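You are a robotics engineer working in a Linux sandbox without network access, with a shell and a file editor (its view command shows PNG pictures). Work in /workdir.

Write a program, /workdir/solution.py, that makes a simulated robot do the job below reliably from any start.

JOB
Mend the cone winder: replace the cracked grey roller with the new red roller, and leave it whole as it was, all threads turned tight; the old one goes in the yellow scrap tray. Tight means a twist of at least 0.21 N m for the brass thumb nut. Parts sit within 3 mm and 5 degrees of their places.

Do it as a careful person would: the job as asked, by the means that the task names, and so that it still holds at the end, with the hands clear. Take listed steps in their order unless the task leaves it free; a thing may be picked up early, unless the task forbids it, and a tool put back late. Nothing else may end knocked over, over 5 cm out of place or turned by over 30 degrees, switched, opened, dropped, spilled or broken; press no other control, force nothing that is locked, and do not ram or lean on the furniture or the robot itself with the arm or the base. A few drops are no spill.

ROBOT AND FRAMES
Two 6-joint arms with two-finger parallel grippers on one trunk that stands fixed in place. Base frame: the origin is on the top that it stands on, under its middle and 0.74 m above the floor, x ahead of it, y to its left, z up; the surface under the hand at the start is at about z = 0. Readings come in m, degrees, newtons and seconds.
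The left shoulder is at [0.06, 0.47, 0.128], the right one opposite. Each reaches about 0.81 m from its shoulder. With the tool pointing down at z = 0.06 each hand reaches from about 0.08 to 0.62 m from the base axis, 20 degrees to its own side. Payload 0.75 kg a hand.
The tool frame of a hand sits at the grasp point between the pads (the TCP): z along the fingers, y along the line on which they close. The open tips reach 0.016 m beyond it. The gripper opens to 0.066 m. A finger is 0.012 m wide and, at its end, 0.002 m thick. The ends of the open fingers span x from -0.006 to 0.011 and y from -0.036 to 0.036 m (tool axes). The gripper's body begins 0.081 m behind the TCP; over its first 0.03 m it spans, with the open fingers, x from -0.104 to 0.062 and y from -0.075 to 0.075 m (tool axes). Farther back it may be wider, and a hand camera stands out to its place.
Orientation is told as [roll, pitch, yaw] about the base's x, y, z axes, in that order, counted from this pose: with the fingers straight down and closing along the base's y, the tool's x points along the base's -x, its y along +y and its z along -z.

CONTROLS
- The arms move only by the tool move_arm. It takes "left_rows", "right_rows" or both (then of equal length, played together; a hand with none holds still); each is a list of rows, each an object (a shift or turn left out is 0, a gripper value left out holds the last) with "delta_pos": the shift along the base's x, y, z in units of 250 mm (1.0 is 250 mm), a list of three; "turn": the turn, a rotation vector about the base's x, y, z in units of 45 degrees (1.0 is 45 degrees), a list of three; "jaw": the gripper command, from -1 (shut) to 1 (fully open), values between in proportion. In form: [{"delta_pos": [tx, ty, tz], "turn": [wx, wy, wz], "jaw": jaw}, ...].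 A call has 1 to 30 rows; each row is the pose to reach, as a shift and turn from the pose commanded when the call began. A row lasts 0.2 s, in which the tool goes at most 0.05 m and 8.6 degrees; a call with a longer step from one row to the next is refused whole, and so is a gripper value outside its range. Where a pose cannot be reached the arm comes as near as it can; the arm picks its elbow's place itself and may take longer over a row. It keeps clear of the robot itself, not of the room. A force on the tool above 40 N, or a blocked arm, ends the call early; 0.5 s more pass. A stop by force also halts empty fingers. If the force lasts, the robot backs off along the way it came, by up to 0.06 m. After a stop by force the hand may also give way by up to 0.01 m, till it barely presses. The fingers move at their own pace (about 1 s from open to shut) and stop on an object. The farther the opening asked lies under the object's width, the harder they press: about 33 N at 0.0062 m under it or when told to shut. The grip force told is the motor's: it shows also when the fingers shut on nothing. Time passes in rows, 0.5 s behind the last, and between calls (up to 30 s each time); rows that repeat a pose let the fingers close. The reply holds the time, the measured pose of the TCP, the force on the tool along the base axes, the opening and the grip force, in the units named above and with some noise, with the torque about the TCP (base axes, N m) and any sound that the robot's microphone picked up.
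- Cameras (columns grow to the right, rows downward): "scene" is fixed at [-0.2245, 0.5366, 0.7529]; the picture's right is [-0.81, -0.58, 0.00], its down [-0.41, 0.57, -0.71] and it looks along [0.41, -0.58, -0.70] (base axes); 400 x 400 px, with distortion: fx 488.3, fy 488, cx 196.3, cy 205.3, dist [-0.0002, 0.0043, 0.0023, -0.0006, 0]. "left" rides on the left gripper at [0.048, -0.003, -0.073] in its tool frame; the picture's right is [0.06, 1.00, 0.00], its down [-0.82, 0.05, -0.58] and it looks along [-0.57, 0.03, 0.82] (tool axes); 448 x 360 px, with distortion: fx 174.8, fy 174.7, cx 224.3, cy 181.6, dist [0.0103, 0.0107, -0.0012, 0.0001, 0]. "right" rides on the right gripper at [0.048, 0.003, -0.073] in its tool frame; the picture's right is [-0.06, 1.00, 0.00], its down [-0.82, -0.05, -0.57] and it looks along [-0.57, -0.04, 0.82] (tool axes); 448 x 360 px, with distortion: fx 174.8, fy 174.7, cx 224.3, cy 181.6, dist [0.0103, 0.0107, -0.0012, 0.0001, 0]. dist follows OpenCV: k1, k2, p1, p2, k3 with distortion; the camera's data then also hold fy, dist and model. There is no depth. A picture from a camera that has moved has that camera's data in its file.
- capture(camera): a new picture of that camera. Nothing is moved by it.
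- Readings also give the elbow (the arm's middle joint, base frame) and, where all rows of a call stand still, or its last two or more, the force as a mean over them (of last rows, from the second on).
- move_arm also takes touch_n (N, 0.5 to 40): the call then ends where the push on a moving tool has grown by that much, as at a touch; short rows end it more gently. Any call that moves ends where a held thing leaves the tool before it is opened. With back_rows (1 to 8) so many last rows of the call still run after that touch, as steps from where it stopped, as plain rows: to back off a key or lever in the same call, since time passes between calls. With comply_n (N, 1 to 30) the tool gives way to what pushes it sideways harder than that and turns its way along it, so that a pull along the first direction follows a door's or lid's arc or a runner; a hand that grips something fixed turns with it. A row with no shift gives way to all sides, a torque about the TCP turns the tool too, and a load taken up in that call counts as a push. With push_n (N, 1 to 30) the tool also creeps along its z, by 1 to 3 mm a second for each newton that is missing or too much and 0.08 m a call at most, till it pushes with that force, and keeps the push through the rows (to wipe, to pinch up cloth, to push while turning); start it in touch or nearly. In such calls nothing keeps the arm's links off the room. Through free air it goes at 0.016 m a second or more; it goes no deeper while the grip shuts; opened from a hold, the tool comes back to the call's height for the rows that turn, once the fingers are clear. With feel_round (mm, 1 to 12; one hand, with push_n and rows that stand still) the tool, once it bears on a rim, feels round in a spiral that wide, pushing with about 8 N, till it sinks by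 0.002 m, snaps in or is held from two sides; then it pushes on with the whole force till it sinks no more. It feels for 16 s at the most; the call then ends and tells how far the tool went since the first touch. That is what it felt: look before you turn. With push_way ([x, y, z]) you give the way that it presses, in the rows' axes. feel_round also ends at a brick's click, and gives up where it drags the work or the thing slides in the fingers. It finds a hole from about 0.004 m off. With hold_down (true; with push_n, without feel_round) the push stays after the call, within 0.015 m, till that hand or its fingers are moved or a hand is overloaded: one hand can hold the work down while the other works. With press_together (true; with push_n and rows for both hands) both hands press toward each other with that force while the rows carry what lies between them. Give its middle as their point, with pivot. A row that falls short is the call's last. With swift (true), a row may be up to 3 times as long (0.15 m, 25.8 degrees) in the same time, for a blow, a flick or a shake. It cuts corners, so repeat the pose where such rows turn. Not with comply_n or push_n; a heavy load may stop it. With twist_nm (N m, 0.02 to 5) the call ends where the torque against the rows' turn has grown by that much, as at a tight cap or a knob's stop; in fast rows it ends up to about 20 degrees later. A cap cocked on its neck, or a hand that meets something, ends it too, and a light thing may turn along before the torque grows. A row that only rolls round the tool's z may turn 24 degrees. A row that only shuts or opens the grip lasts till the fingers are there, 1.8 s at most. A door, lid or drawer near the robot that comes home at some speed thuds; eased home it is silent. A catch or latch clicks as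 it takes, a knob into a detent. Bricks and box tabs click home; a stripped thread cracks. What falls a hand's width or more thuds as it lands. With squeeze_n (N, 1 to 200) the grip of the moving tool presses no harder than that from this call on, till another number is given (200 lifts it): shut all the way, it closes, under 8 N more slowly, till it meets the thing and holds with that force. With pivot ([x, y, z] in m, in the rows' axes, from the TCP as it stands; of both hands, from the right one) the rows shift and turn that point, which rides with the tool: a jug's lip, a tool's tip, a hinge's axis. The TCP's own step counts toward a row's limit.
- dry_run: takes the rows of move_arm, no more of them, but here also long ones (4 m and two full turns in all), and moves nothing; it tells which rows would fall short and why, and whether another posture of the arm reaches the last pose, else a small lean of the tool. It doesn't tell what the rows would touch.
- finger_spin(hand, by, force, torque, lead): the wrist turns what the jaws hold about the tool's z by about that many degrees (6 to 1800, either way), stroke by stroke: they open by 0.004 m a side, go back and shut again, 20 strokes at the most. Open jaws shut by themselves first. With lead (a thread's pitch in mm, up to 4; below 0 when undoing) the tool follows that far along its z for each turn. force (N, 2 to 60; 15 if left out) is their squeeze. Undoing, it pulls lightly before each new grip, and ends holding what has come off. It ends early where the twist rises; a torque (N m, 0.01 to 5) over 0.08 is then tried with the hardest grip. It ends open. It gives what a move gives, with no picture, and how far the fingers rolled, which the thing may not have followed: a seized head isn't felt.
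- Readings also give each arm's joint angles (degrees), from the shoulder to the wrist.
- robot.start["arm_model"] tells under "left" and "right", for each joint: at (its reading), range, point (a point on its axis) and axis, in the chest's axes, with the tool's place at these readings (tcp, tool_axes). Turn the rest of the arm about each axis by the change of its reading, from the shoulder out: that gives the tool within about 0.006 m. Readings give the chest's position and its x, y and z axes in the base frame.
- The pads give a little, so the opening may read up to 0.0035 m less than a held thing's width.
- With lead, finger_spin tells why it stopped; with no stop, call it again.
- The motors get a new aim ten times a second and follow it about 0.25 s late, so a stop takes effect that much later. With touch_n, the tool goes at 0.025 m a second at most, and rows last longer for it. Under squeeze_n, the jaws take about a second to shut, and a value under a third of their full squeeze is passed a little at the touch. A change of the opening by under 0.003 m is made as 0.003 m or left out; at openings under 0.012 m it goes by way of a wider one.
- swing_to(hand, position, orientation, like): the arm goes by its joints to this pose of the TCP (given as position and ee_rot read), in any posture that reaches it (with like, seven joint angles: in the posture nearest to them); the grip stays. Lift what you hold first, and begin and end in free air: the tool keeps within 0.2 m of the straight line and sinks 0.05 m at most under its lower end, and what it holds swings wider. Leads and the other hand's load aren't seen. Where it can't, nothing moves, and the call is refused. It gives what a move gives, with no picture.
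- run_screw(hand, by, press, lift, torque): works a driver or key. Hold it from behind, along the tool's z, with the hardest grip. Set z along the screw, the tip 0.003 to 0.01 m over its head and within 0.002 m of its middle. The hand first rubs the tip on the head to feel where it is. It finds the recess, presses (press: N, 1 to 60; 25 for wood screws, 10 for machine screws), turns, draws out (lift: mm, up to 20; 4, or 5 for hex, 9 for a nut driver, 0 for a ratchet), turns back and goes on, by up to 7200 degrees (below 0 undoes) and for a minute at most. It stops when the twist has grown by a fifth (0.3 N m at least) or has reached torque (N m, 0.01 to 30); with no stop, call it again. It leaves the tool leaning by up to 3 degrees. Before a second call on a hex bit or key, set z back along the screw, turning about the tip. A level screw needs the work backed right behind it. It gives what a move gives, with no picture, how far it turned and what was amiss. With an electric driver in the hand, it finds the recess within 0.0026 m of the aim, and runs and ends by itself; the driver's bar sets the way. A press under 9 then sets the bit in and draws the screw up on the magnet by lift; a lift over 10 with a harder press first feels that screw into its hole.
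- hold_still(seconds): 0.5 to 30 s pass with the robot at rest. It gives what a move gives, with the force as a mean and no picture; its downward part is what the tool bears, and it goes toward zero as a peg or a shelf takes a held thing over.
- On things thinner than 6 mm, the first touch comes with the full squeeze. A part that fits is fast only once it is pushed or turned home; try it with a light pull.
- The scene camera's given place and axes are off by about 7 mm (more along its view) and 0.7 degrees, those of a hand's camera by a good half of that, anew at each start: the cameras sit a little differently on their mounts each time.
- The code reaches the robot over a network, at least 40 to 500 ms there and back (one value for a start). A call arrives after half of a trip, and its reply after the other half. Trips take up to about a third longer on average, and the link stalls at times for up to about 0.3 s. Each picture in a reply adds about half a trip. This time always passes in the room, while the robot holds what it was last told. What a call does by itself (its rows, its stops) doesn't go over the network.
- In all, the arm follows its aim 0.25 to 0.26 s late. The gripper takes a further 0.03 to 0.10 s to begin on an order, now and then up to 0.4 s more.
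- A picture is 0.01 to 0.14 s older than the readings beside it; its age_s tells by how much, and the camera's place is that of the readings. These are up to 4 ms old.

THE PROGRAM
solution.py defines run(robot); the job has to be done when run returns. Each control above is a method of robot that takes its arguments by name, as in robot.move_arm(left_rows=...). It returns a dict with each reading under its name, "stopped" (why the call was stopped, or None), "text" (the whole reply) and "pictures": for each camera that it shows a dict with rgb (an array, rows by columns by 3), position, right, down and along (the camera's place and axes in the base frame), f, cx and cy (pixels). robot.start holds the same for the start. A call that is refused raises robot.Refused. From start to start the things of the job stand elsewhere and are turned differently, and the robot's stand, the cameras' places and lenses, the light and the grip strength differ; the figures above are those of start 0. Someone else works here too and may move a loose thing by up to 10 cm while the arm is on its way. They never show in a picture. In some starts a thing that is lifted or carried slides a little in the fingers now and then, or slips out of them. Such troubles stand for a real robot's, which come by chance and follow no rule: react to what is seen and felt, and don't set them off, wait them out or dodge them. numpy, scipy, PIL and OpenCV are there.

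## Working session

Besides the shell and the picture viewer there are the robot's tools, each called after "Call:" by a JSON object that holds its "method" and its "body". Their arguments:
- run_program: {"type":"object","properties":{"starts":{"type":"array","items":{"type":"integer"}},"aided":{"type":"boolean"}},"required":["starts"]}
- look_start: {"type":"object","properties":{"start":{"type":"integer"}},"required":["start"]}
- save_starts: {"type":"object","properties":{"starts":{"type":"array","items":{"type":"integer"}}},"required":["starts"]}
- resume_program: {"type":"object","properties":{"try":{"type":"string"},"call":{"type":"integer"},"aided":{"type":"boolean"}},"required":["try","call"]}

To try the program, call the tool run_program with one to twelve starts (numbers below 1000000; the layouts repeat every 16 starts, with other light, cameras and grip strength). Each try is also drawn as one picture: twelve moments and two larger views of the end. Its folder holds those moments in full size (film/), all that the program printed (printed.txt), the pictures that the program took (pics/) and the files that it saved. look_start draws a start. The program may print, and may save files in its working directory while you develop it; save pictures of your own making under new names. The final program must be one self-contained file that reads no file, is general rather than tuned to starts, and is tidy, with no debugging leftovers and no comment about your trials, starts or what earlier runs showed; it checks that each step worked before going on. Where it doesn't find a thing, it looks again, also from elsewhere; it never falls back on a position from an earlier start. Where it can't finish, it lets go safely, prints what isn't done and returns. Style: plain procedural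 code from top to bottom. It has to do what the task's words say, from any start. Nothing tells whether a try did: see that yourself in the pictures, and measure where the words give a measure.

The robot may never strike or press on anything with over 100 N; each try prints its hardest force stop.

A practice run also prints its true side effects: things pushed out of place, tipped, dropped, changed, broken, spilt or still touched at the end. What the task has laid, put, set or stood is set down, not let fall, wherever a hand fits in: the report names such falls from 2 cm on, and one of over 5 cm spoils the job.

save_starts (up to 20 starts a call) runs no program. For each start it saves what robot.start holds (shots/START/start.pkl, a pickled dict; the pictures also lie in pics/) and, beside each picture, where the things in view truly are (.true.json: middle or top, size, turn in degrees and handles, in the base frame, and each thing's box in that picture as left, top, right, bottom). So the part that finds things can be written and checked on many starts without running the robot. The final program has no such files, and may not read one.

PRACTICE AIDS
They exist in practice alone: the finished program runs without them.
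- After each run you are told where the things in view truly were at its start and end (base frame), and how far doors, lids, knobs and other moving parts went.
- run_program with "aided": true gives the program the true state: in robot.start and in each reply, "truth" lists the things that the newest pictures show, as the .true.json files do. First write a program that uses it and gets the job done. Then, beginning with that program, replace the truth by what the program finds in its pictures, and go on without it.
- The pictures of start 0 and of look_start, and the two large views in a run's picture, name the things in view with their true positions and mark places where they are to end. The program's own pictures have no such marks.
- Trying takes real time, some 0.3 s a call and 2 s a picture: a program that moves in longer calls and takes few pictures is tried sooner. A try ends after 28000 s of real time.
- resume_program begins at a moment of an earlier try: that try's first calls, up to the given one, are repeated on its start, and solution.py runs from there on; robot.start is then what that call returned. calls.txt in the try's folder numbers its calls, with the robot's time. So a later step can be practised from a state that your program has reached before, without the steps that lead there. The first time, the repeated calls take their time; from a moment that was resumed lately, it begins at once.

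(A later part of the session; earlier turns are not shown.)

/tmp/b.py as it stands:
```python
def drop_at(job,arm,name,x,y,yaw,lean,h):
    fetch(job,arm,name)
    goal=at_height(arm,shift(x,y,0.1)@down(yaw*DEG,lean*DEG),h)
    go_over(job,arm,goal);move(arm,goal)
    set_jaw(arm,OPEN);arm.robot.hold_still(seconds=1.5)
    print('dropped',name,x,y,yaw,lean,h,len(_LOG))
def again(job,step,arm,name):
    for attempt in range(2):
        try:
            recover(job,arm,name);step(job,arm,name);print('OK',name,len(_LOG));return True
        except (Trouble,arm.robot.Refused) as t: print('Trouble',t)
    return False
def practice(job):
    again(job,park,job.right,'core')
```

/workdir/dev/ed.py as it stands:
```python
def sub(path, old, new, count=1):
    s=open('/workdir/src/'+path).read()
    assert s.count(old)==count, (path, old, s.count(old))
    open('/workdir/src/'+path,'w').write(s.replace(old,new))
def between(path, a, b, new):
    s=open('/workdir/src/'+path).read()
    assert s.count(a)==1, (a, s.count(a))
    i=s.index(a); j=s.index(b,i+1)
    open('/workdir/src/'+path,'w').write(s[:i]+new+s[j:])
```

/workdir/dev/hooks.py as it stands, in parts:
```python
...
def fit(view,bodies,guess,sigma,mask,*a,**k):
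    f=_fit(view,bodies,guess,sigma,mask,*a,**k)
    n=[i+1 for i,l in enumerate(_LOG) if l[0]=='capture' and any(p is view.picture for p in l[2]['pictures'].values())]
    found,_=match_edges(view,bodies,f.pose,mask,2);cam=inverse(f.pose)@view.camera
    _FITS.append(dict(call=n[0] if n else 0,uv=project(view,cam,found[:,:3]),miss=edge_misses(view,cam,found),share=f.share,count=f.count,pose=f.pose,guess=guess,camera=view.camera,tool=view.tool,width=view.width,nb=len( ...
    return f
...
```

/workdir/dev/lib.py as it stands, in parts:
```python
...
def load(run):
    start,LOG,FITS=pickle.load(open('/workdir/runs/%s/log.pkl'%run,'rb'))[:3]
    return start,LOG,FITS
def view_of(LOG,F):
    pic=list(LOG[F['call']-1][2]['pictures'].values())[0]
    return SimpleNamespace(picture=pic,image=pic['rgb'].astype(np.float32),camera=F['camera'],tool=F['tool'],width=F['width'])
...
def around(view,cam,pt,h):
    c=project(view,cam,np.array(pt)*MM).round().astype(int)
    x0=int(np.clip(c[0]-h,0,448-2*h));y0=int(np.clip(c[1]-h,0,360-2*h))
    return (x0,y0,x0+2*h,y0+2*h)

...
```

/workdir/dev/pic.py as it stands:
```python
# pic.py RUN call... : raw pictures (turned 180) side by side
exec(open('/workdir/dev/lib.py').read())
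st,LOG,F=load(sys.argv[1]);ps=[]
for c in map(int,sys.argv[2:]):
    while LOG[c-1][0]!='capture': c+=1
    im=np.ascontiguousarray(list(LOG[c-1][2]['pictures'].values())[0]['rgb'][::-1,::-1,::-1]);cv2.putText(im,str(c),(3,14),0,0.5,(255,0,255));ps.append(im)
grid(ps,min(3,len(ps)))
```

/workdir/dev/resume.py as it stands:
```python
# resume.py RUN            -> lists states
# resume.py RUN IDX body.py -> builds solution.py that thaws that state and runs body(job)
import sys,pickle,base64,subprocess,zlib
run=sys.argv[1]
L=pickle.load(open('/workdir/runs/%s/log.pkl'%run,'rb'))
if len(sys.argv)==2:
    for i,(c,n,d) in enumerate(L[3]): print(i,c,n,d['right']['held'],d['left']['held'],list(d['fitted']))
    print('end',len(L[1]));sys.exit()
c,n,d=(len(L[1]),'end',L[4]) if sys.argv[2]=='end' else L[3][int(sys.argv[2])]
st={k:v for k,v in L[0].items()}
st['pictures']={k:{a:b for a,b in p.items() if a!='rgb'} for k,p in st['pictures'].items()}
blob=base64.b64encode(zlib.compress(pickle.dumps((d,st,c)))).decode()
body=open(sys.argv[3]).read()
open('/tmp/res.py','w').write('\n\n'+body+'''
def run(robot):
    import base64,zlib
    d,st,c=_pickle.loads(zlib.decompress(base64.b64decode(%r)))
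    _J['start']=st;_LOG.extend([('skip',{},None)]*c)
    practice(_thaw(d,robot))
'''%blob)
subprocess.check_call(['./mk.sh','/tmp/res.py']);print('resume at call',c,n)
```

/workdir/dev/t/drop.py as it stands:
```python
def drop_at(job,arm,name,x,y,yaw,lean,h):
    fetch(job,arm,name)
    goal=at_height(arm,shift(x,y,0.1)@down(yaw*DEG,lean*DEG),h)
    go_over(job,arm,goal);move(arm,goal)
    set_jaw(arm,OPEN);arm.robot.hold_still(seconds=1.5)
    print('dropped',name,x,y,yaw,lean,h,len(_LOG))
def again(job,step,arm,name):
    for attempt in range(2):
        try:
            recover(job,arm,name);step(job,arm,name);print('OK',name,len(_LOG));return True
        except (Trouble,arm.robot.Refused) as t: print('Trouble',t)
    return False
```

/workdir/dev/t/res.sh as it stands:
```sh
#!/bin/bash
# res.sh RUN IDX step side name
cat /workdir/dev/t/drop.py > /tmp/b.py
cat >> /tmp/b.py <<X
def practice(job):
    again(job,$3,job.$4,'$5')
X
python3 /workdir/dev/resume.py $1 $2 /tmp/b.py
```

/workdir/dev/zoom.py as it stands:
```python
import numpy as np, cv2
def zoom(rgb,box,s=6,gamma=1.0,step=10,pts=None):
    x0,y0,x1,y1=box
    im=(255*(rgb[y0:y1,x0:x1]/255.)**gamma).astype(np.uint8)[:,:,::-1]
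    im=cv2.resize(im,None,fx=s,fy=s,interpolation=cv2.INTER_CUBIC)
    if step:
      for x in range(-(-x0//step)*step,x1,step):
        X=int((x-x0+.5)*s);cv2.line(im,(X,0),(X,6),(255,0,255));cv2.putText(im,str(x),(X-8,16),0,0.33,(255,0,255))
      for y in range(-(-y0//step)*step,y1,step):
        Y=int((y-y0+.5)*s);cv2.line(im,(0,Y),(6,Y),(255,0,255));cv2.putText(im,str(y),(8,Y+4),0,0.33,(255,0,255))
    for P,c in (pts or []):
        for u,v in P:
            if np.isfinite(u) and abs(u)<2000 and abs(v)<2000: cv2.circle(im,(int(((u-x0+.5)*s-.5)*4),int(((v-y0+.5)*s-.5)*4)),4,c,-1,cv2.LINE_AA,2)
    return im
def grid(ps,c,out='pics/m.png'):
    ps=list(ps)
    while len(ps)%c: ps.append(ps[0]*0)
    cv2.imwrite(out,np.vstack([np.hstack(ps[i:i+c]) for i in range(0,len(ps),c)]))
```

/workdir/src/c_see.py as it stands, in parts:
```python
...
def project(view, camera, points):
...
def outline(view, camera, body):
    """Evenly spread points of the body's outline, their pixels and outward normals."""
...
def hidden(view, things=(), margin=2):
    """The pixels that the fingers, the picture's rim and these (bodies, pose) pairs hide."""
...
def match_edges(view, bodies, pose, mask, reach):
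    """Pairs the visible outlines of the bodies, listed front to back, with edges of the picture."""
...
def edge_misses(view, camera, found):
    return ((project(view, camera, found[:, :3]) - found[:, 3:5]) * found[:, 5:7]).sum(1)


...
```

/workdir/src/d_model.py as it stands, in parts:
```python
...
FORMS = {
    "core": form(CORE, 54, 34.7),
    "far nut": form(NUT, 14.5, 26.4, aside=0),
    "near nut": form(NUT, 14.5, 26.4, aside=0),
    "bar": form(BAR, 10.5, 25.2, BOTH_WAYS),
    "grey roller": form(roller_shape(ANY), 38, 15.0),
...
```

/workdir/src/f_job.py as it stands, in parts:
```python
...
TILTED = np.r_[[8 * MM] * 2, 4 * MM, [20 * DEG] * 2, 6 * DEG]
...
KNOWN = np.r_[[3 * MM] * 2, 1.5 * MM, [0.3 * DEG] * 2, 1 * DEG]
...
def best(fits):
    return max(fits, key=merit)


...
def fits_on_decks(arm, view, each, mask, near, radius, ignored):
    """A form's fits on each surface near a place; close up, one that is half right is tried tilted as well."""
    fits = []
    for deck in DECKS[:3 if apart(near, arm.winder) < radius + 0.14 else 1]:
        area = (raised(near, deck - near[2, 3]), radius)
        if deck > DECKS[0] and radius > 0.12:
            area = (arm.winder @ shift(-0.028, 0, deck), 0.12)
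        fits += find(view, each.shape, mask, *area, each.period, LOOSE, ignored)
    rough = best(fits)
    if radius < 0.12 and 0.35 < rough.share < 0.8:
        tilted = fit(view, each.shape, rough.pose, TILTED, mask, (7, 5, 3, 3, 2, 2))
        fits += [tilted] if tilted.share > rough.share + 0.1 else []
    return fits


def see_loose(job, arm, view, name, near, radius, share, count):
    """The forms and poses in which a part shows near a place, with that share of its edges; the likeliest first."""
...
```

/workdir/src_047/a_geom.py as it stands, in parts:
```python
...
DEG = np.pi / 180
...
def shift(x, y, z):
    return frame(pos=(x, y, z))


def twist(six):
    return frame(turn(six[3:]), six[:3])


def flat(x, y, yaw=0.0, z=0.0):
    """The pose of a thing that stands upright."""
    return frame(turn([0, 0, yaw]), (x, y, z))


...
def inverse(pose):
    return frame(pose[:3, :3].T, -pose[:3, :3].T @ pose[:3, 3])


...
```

```bash
cd /workdir && cut -c1-190 runs/050_start17/trace.txt | head -40; dev/t/res.sh 048_start18 7 park right core
```

```text
 556 recover ['bar']
 559  look f0 0.99/313 W [137.7 -67.5 0.9 | 0.0 0.2 -94.8]
 561  look f1 0.99/346 W [137.5 -67.5 0.8 | 0.0 0.2 -94.8]
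 561  seat bar f11 0.72/123 [-0.8 1.3 23.2 | -19.3 -13.9 -0.2]
 561 park ['bar']
 561  take_off ['bar']
 563   look f12 0.99/346 W [137.3 -67.3 0.5 | -0.0 0.2 -94.8]
 565   look f13 0.99/325 W [137.1 -67.2 0.8 | -0.0 0.2 -94.7]
 569   slide True [-0.3 -0.2 0.0 | -0.0 -0.2 0.1] w 41.0 F [1 2 6] b 0.0 Tz 0.04
 569   settle True [-0.3 -0.2 0.0 | -0.0 -0.2 0.1]
 571   grip True f16 0.74/203 [-1.0 -1.4 1.4 | -16.2 -15.9 -2.4]
 571   look f17 0.99/317 W [136.9 -66.9 1.1 | -0.0 -0.0 -94.7] held 0.74/203 grip [-1.0 -1.4 1.4 | -16.2 -15.9 -2.4] seat [-0.9 -1.0 22.9 | -16.0 -16.0 -2.6]
 571   draw_off 
 580    slide True [0.5 1.3 0.8 | 0.6 -0.3 -0.2] w 26.1 F [-3 -9 -6] b -0.3 Tz -0.03
 581    grip True f20 0.55/144 [-0.7 -1.2 1.9 | -16.2 -18.0 -2.1]
 581    look f21 0.99/204 W [137.0 -67.8 -0.1 | 0.2 0.2 -94.7] held 0.55/144 grip [-0.7 -1.2 1.9 | -16.2 -18.0 -2.1] seat [0.2 -0.0 66.8 | -1.0 -1.7 -4.8]
 582  grip True f24 0.54/141 [-0.7 -1.2 1.9 | -16.3 -18.2 -2.1]
 582  lay_on_turning_spot ['bar']
 582   set_down ['bar']
 585    carried at 26
 587    grip False f27 0.62/168 [-0.7 -1.2 1.9 | -16.3 -18.2 -2.1]
 592    slide False [-0.4 0.5 -11.2 | 0.1 0.7 -0.2] w 26.1 F [18 -3  5] b 6.8 Tz -0.14
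 594  take_from_table ['bar']
 594   locate ['bar']
 594    close_in ['bar']
 597     loose bar [ 497 -622   -5] 90 f28 0.99/150; bar [ 497 -622   -5] 90 f29 0.99/150 
 600     loose bar [ 498 -621   -5] 90 f35 1.00/205; bar [ 498 -621   -5] 90 f34 1.00/204 
 603     loose bar [ 497 -620   -5] 90 f40 0.96/240; bar [ 497 -620   -5] 90 f41 0.95/239 
 608   slide True [0.6 -0.1 1.9 | -0.1 -0.2 0.5] w 41.0 F [ 5 -1  9] b 2.9 Tz -0.03
 616   settle True [-0.2 0.4 -0.9 | 0.1 -0.3 -0.0]
 619  grip True f46 0.85/222 [0.4 -0.2 -0.9 | -0.4 0.3 -0.0]
 619  set_down ['bar']
 621   carried at 74
 628   slide False [-1.3 0.9 -7.8 | 0.5 0.6 -0.1] w 25.4 F [-3  2  9] b 4.2 Tz 0.01
 631  stands f49 0.78/187 [-0.4 0.0 -1.3 | -0.0 1.1 -0.0]
resume at call 52 recover
```

Call:
{"method": "resume_program", "body": {"try": "048_start18", "call": 52}}

```text
start 18: the program ran to its end; ended at 145 s after 29 calls; force stops 0; side effects: none; picture: runs/051_start18/film.png
truly, at the start (base frame, m): blue winder base middle [0.175, -0.07, 0.052], turned -71.0 degrees; crank wheel middle [0.161, -0.028, 0.043], turned -71.0 degrees; new red roller middle [0.112, -0.291, 0.03], turned -78.0 degrees; bridge bar middle [0.184, -0.096, 0.044], turned -71.0 degrees; cream winding core middle [0.184, -0.096, 0.099], turned -71.0 degrees; brass thumb nut middle [0.139, -0.112, 0.055], turned -71.0 degrees; brass thumb nut middle [0.228, -0.081, 0.055], turned -71.0 degrees; cracked grey roller middle [0.184, -0.096, 0.042], turned -71.0 degrees; scrap top [0.104, 0.259, 0.004], turned -129.0 degrees; blue towel middle [0.29, 0.516, 0.026], its own corners [[0.234, 0.43, 0.009], [0.267, 0.485, 0.001], [0.325, 0.6, 0.001], [0.23, 0.48, 0.014]], 16% lying open; cone winder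 leaflet middle [0.434, -0.06, 0.133], turned -84.0 degrees; spares board middle [0.112, -0.291, 0.003], turned -78.0 degrees; yellow scrap tray middle [0.104, 0.259, 0.013], turned -129.0 degrees
truly, at the end (base frame, m): blue winder base middle [0.175, -0.07, 0.052], turned -71.0 degrees; crank wheel middle [0.161, -0.028, 0.043], turned -71.0 degrees; new red roller middle [0.112, -0.291, 0.03], turned -78.0 degrees; bridge bar middle [0.184, -0.096, 0.044], turned -71.0 degrees; cream winding core middle [0.396, -0.553, 0.043], turned -94.0 degrees; brass thumb nut middle [0.139, -0.112, 0.055], turned -71.0 degrees; brass thumb nut middle [0.228, -0.081, 0.055], turned -71.0 degrees; cracked grey roller middle [0.184, -0.096, 0.042], turned -71.0 degrees; scrap top [0.104, 0.259, 0.004], turned -129.0 degrees; blue towel middle [0.29, 0.516, 0.026], its own corners [[0.234, 0.43, 0.009], [0.267, 0.485, 0.001], [0.325, 0.6, 0.001], [0.23, 0.48, 0.014]], 16% lying open; yellow scrap tray middle [0.104, 0.259, 0.013], turned -129.0 degrees; spares board middle [0.112, -0.291, 0.003], turned -78.0 degrees
OK core 81
cpu 1.8 calls 81 pics 6
```

```bash
cd /workdir && dev/t/res.sh 048_start27 42 scrap left "grey roller"
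```

```text
resume at call 615 recover
```

Call:
{"method": "resume_program", "body": {"try": "048_start27", "call": 615}}

```text
start 27: the program ran to its end; ended at 1361 s after 49 calls; force stops 0; side effects: cw worn is still touched; picture: runs/052_start27/film.png
truly, at the start (base frame, m): blue winder base middle [0.169, -0.015, 0.052], turned -73.0 degrees; crank wheel middle [0.156, 0.028, 0.043], turned -73.0 degrees; new red roller middle [0.159, -0.259, 0.03], turned -74.0 degrees; bridge bar middle [0.177, -0.041, 0.044], turned -73.0 degrees; cream winding core middle [0.177, -0.041, 0.099], turned -73.0 degrees; brass thumb nut middle [0.132, -0.055, 0.055], turned -73.0 degrees; brass thumb nut middle [0.222, -0.028, 0.055], turned -73.0 degrees; cracked grey roller middle [0.177, -0.041, 0.042], turned -73.0 degrees; scrap top [0.201, 0.265, 0.004], turned -85.0 degrees; cone winder leaflet middle [0.434, -0.015, 0.133], turned -88.0 degrees; spares board middle [0.159, -0.259, 0.003], turned -74.0 degrees; yellow scrap tray middle [0.201, 0.265, 0.013], turned -85.0 degrees
truly, at the end (base frame, m): blue winder base middle [0.168, -0.016, 0.052], turned -73.0 degrees; crank wheel middle [0.155, 0.027, 0.043], turned -73.0 degrees; new red roller middle [0.159, -0.259, 0.03], turned -74.0 degrees; bridge bar middle [0.295, -0.632, 0.004], turned -90.0 degrees; cream winding core middle [0.393, -0.57, 0.043], turned -90.0 degrees; brass thumb nut middle [0.352, -0.493, 0.008], turned -112.0 degrees; brass thumb nut middle [0.298, -0.492, 0.008], turned -113.0 degrees; cracked grey roller middle [0.192, 0.123, 0.031], turned -18.0 degrees; scrap top [0.201, 0.265, 0.004], turned -85.0 degrees; yellow scrap tray middle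 [0.201, 0.265, 0.013], turned -85.0 degrees; cone winder leaflet middle [0.434, -0.015, 0.133], turned -88.0 degrees; spares board middle [0.159, -0.259, 0.003], turned -74.0 degrees
 646    XX locate: the grey roller is not to be seen within reach
Trouble the grey roller is not to be seen within reach
 664   XX take_from_table: the hand did not get down to the grey roller
Trouble the hand did not get down to the grey roller
cpu 45.4 calls 664 pics 18
```

```bash
cd /workdir && cut -c1-190 runs/052_start27/trace.txt | tail -20; dev/t/res.sh 048_start25 63 screw_on right "near nut"
```

```text
 638    loose roller on its rim [188 106   1] 77 f580 0.43/25; roller on its rim [188 106  11] 81 f587 0.41/26 
 638    close_in ['grey roller']
 640     loose  none, best ['f713 0.38/21 [153 -46  13]', 'f658 0.32/24 [134 -47  13]']
 640    close_in ['grey roller']
 642     loose  none, best ['f834 0.43/37 [ 176 -111    6]', 'f815 0.40/40 [173 -98  16]']
 644    loose grey roller [191 109   2] 0 f839 0.50/24; grey roller [191 118   2] 1 f836 0.47/23 
 646    loose grey roller [188 107   3] 0 f926 0.60/27; lying roller [192 130   5] -101 f947 0.59/17 
 646    XX locate: the grey roller is not to be seen within reach
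 646 recover ['grey roller']
 646 scrap ['grey roller']
 650  in tray False
 650  take_from_table ['grey roller']
 650   locate ['grey roller']
 650    close_in ['grey roller']
 652     loose grey roller [190 116  14] -1 f968 0.53/50 
 655     loose grey roller [189 114   5] -1 f1073 0.57/51 
 658     loose lying roller [190 122  -8] -121 f1239 0.60/41 
 659   reach yaw -121 tilt 0
 664   slide False [-1.7 1.2 -24.1 | 0.4 0.1 -0.5] w 31.3 F [ 3 -4  9] b 4.2 Tz 0.01
 664   XX take_from_table: the hand did not get down to the grey roller
resume at call 943 recover
```

Call:
{"method": "resume_program", "body": {"try": "048_start25", "call": 943}}

```text
start 25: the program ran to its end; ended at 2218 s after 250 calls; force stops 0; side effects: none; picture: runs/053_start25/film.png
truly, at the start (base frame, m): blue winder base middle [0.188, 0.035, 0.052], turned -85.0 degrees; crank wheel middle [0.184, 0.08, 0.043], turned -85.0 degrees; new red roller middle [0.108, -0.241, 0.03], turned -69.0 degrees; bridge bar middle [0.19, 0.008, 0.044], turned -85.0 degrees; cream winding core middle [0.19, 0.008, 0.099], turned -85.0 degrees; brass thumb nut middle [0.144, 0.004, 0.055], turned -85.0 degrees; brass thumb nut middle [0.237, 0.012, 0.055], turned -85.0 degrees; cracked grey roller middle [0.19, 0.008, 0.042], turned -85.0 degrees; scrap top [0.141, 0.266, 0.004], turned -65.0 degrees; cone winder leaflet middle [0.43, -0.029, 0.133], turned -104.0 degrees; yellow scrap tray middle [0.141, 0.266, 0.013], turned -65.0 degrees; spares board middle [0.108, -0.241, 0.003], turned -69.0 degrees
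truly, at the end (base frame, m): blue winder base middle [0.186, 0.029, 0.052], turned -87.0 degrees; crank wheel middle [0.183, 0.074, 0.043], turned -87.0 degrees; new red roller middle [0.187, 0.001, 0.042], turned -67.0 degrees; bridge bar middle [0.187, 0.002, 0.044], turned -86.0 degrees; brass thumb nut middle [0.141, -0.001, 0.055], turned -175.0 degrees; brass thumb nut middle [0.234, 0.004, 0.055], turned 138.0 degrees; cracked grey roller middle [0.141, 0.266, 0.028], turned 4.0 degrees; scrap top [0.141, 0.266, 0.004], turned -65.0 degrees; spares board middle [0.107, -0.241, 0.003], turned -69.0 degrees; yellow scrap tray middle [0.141, 0.266, 0.013], turned -65.0 degrees; cone winder leaflet middle [0.43, -0.029, 0.133], turned -104.0 degrees; blue towel middle [0.29, 0.566, 0.026], its own corners [[0.234, 0.48, 0.009], [0.267, 0.535, 0.001], [0.325, 0.65, 0.001], [0.23, 0.53, 0.014]], 16% lying open
The near nut is tight: the wrist read 0.41 N m.
OK near nut 1193
cpu 8.9 calls 1193 pics 24
```

```bash
cd /workdir && cut -c1-190 runs/053_start25/trace.txt | grep -e loose -e grip -e XX | head -40
```

```text
 947     loose nut on its rim [ 196 -239    2] 41 f32 0.80/24; nut on its rim [ 199 -236    3] 41 f27 0.59/17 
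 951     loose nut on its rim [ 198 -237   -1] 38 f59 0.82/33; nut on its rim [ 202 -234   -7] 38 f58 0.78/28 
 954     loose nut on its rim [ 198 -236   -5] 38 f84 0.85/41; nut on its rim [ 198 -238    1] 42 f96 0.78/38 
 968    grip True f99 0.82/28 [-2.0 -0.1 0.6 | -0.0 10.4 0.3]
 978     loose nut on its rim [ 500 -624   -2] 92 f131 0.77/24; nut on its rim [ 500 -622    0] 91 f119 0.70/21 
 981     loose nut on its rim [ 500 -623   -3] 92 f158 0.80/32; nut on its rim [ 500 -621   -2] 91 f152 0.69/27 
 984     loose nut on its rim [ 500 -622   -3] 91 f192 0.84/41; nut on its rim [ 499 -622   -5] 92 f185 0.80/39 
 997    grip False f202 0.55/17 [10.5 0.0 3.7 | 0.2 -39.9 0.2]
1005     loose near nut [ 500 -635   -4] -1 f204 0.94/50; upturned nut [ 500 -635   -1] 0 f210 0.79/48 
1009     loose near nut [ 500 -631   -5] -1 f241 0.94/60; upturned nut [ 500 -631   -2] 0 f248 0.77/58 
1012     loose near nut [ 500 -635   -2] 0 f270 0.79/64; near nut [ 500 -630   -5] 0 f269 0.67/50 
1022  grip True f303 1.00/65 [0.2 -0.2 0.4 | -0.1 0.1 0.2]
1026   look f305 0.89/175 W [204.4 -4.3 0.6 | 0.1 0.1 -88.6] held 0.97/64 grip [0.1 -0.3 0.7 | -0.1 0.4 0.2] seat [-1.6 -3.4 12.8 | -0.9 1.0 -0.1]
1030    look f307 0.88/177 W [204.4 -4.1 0.9 | 0.2 0.0 -88.7] held 0.91/60 grip [0.4 -0.3 0.3 | -0.1 -0.1 0.2] seat [-0.0 -1.4 10.9 | 0.1 -0.5 -0.0]
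1040    look f309 0.81/161 W [204.4 -4.2 0.5 | 0.1 0.0 -88.8] held 0.95/63 grip [0.5 -0.3 0.4 | -0.1 -0.4 0.2] seat [-0.2 -0.2 5.3 | -0.3 -0.2 0.3]
```

```bash
cd /workdir && cut -c1-190 runs/052_start27/trace.txt | head -22; python3 dev/pic.py 052_start27 621 632 646 652 655 658
```

```text
 615 recover ['grey roller']
 616 scrap ['grey roller']
 621  in tray False
 621  take_from_table ['grey roller']
 621   locate ['grey roller']
 621    close_in ['grey roller']
 623     loose grey roller [190 116  14] -1 f13 0.55/51 
 626     loose  none, best ['f118 0.50/47 [189 114  10]', 'f174 0.46/39 [183 102  36]']
 629    loose grey roller [190 117   1] -1 f195 0.49/32; grey roller [191 113   3] 0 f193 0.48/31 
 629    close_in ['grey roller']
 631     loose grey roller [191 116  15] -2 f289 0.57/41; grey roller [191 116  15] -1 f290 0.56/40 
 634     loose  none, best ['f394 0.49/48 [190 115  11]', 'f382 0.47/44 [190 116  10]']
 634    close_in ['grey roller']
 636     loose  none, best ['f505 0.45/39 [154 -75  38]', 'f501 0.43/37 [153 -75  38]']
 638    loose roller on its rim [188 106   1] 77 f580 0.43/25; roller on its rim [188 106  11] 81 f587 0.41/26 
 638    close_in ['grey roller']
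 640     loose  none, best ['f713 0.38/21 [153 -46  13]', 'f658 0.32/24 [134 -47  13]']
 640    close_in ['grey roller']
 642     loose  none, best ['f834 0.43/37 [ 176 -111    6]', 'f815 0.40/40 [173 -98  16]']
 644    loose grey roller [191 109   2] 0 f839 0.50/24; grey roller [191 118   2] 1 f836 0.47/23 
 646    loose grey roller [188 107   3] 0 f926 0.60/27; lying roller [192 130   5] -101 f947 0.59/17 
 646    XX locate: the grey roller is not to be seen within reach
```

View /workdir/pics/m.png

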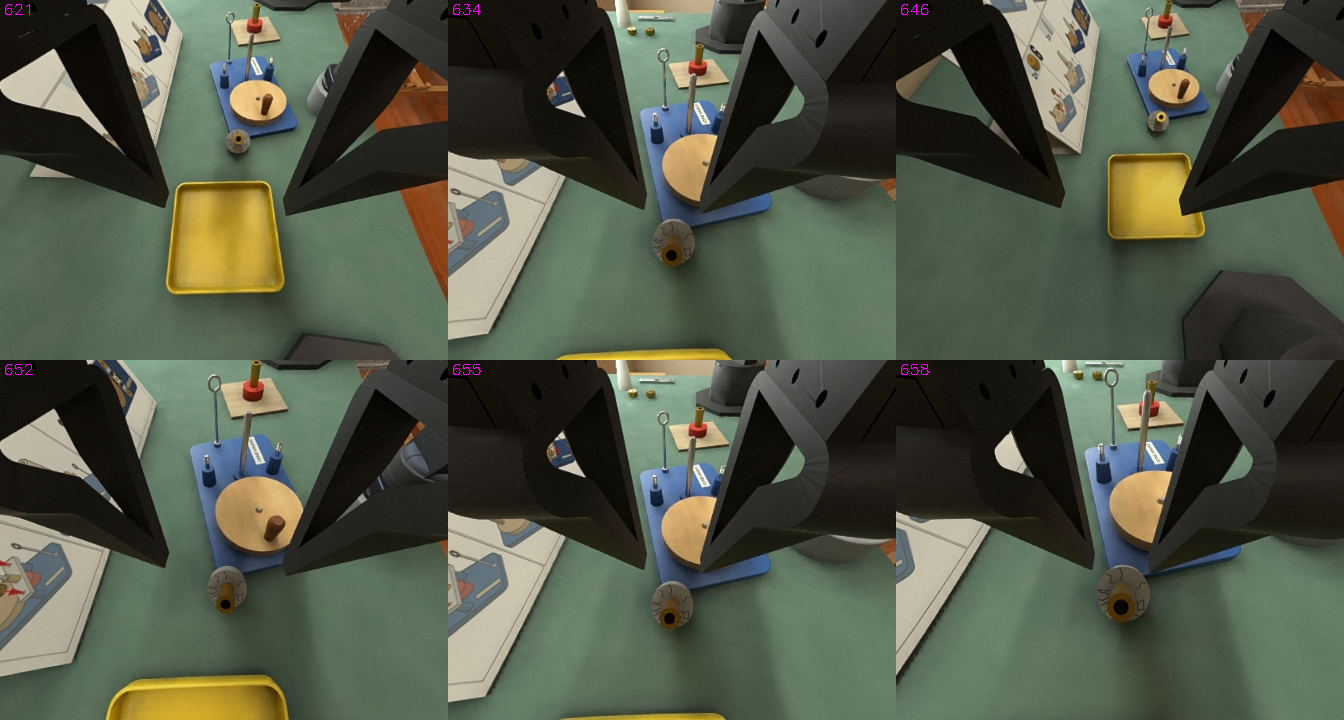

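```bash
cd /workdir && cat > /tmp/e.py <<'X'
exec(open('/workdir/dev/ed.py').read())
sub('f_job.py','''        tilted = fit(view, each.shape, rough.pose, TILTED, mask, (7, 5, 3, 3, 2, 2))
''','''        top = shift(0, 0, 0.015)
        tilted = best(fit(view, each.shape, rough.pose @ top @ twist([0, 0, 0, *tilt, 0]) @ inverse(top), TILTED, mask,
                          (7, 5, 3, 3, 2, 2), top[2, 3]) for tilt in product([-20 * DEG, 0, 20 * DEG], repeat=2))
''')
X
python3 /tmp/e.py
cat > dev/loose1.py <<'X'
# loose1.py RUN name side call... : see_loose again on saved close looks
exec(open('/workdir/dev/lib.py').read())
import time
L=pickle.load(open('runs/%s/log.pkl'%sys.argv[1],'rb'));LOG,FS,ST=L[1:4];name,side=sys.argv[2:4]
for c in map(int,sys.argv[4:]):
    F=[F for F in FS if F['call']==c][0];v=view_of(LOG,F);d=[s for s in ST if s[0]<=c][-1][2]
    job=SimpleNamespace(**d);arm=SimpleNamespace(**d[side]);t=time.time()
    r=see_loose(job,arm,v,name,F['guess'],0.024,0.5,15)
    print(c,'%.1fs'%(time.time()-t),['%s %s tilt %.0f %.2f/%d'%(k,(p[:3,3]*1e3).round(),np.arccos(min(1,p[2,2]))/DEG,*(lambda f:(f.share,f.count))(fit(v,FORMS[k].shape,p,KNOWN/9,hidden(v),(2,)))) for k,p in r[:3]])
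X
python3 dev/loose1.py 052_start27 "grey roller" left 623 626 631 634 652 655 658;python3 dev/loose1.py 046_start3 "near nut" right 406 410 413 418 422 425;python3 dev/loose1.py 047_start10 "red roller" right 617 620 623 628 632 635
```

```text
623 4.5s ['lying roller [183. 116.   4.] tilt 21 0.64/39', 'grey roller [190. 116.  14.] tilt 1 0.51/48']
626 3.6s []
631 3.4s ['grey roller [191. 116.  15.] tilt 1 0.56/40', 'grey roller [191. 116.  15.] tilt 1 0.56/40']
634 3.5s ['grey roller [190. 111.  12.] tilt 25 0.56/57']
652 3.7s ['grey roller [190. 116.  14.] tilt 1 0.55/52']
655 3.5s ['lying roller [196. 114.   4.] tilt 19 0.71/49']
658 3.4s ['grey roller [189. 111.  10.] tilt 25 0.56/73', 'lying roller [198. 124.  -3.] tilt 43 0.57/38']
406 2.2s ['near nut [ 130. -186.    4.] tilt 0 0.63/33', 'near nut [ 130. -186.    4.] tilt 1 0.63/33', 'near nut [ 130. -187.   10.] tilt 1 0.62/33']
410 2.1s ['near nut [ 130. -178.    8.] tilt 51 0.89/71', 'upturned nut [ 130. -181.   10.] tilt 50 0.70/63', 'near nut [ 129. -188.    3.] tilt 1 0.62/50']
413 2.6s ['near nut [ 129. -182.    6.] tilt 28 0.84/67', 'upturned nut [ 129. -184.    9.] tilt 28 0.72/66']
418 1.7s ['near nut [ 129. -186.   13.] tilt 0 0.73/33', 'near nut [ 129. -186.   13.] tilt 1 0.76/34', 'near nut [ 129. -186.    4.] tilt 0 0.70/30']
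422 1.9s ['near nut [ 130. -178.    8.] tilt 51 0.89/71', 'upturned nut [ 130. -181.   10.] tilt 50 0.66/61', 'near nut [ 128. -189.    3.] tilt 1 0.63/51']
425 1.8s ['near nut [ 129. -183.    5.] tilt 24 0.73/64']
617 1.2s ['red roller [ 112. -183.    6.] tilt 15 0.97/84', 'red roller [ 112. -182.    7.] tilt 0 0.61/56', 'red roller [ 112. -182.    7.] tilt 0 0.58/53']
620 1.7s ['red roller [ 112. -183.    5.] tilt 16 0.91/91', 'lying roller [ 114. -194.   -2.] tilt 42 0.83/49', 'red roller [ 112. -182.    6.] tilt 1 0.60/59']
623 1.7s ['red roller [ 112. -183.    6.] tilt 15 0.91/111', 'lying roller [ 120. -193.   -1.] tilt 46 0.87/61', 'red roller [ 112. -182.    6.] tilt 1 0.55/65']
628 1.5s ['red roller [ 113. -183.    5.] tilt 15 0.91/59', 'lying roller [ 116. -193.    4.] tilt 39 0.71/30', 'red roller [ 112. -182.    5.] tilt 1 0.63/45']
632 1.2s ['red roller [ 113. -183.    5.] tilt 16 0.85/91', 'red roller [ 112. -182.    7.] tilt 2 0.55/60', 'roller on its rim [ 120. -189.    2.] tilt 33 0.52/39']
635 1.4s ['red roller [ 113. -183.    5.] tilt 15 0.86/113', 'lying roller [ 118. -194.   -2.] tilt 45 0.77/58']
```

```bash
cd /workdir && cat > dev/loose2.py <<'X'
exec(open('/workdir/dev/lib.py').read())
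L=pickle.load(open('runs/052_start27/log.pkl','rb'));LOG,FS,ST=L[1:4];ps=[]
for c in (623,626,634,658):
    F=[F for F in FS if F['call']==c][0];v=view_of(LOG,F);m=hidden(v);sh=FORMS['grey roller'].shape
    top=shift(0,0,0.015);p0=flat(0.190,0.116,0,0.008)
    fs=[fit(v,sh,p0@top@twist([0,0,0,*t,0])@inverse(top),TILTED,m,(7,5,3,3,2,2),0.015) for t in product(np.arange(-40,41,10)*DEG,repeat=2)]
    f=best(fs);print(c,f.share,f.count,f.pose[:3,3]*1e3,np.arccos(f.pose[2,2])/DEG,sorted([round(x.share,2) for x in fs])[-8:])
    cam=inverse(f.pose)@v.camera;x0,y0,x1,y1=around(v,cam,(0,0,20),45)
    im=cv2.resize(v.picture['rgb'][y0:y1,x0:x1][:,:,::-1],(630,630),interpolation=cv2.INTER_CUBIC)
    found,_=match_edges(v,sh,f.pose,m,2);miss=edge_misses(v,cam,found)
    for b in sh:
        for u in outline(v,cam,b)[1]: cv2.circle(im,tuple(((u-[x0,y0]+.5)*7).astype(int)),1,(255,0,0),-1)
    for u,e in zip(project(v,cam,found[:,:3]),miss): cv2.circle(im,tuple(((u-[x0,y0]+.5)*7).astype(int)),2,(0,255,0) if abs(e)<0.7 else (0,0,255),-1)
    ps.append(im)
grid(ps,2)
X
python3 dev/loose2.py
```

```text
623 0.9662921348314607 86 [189.96 110.23  10.56] 30.466661586408012 [0.94, 0.94, 0.95, 0.96, 0.96, 0.96, 0.96, 0.97]
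626 0.9484536082474226 92 [189.86 109.84  10.38] 30.7978104943718 [0.62, 0.63, 0.91, 0.92, 0.93, 0.94, 0.95, 0.95]
634 0.9278350515463918 90 [190.06 110.03  10.34] 30.835663371254963 [0.63, 0.64, 0.81, 0.93, 0.93, 0.93, 0.93, 0.93]
658 0.926829268292683 114 [189.45 110.02  11.  ] 30.829610198528965 [0.58, 0.59, 0.6, 0.86, 0.89, 0.92, 0.92, 0.93]
```

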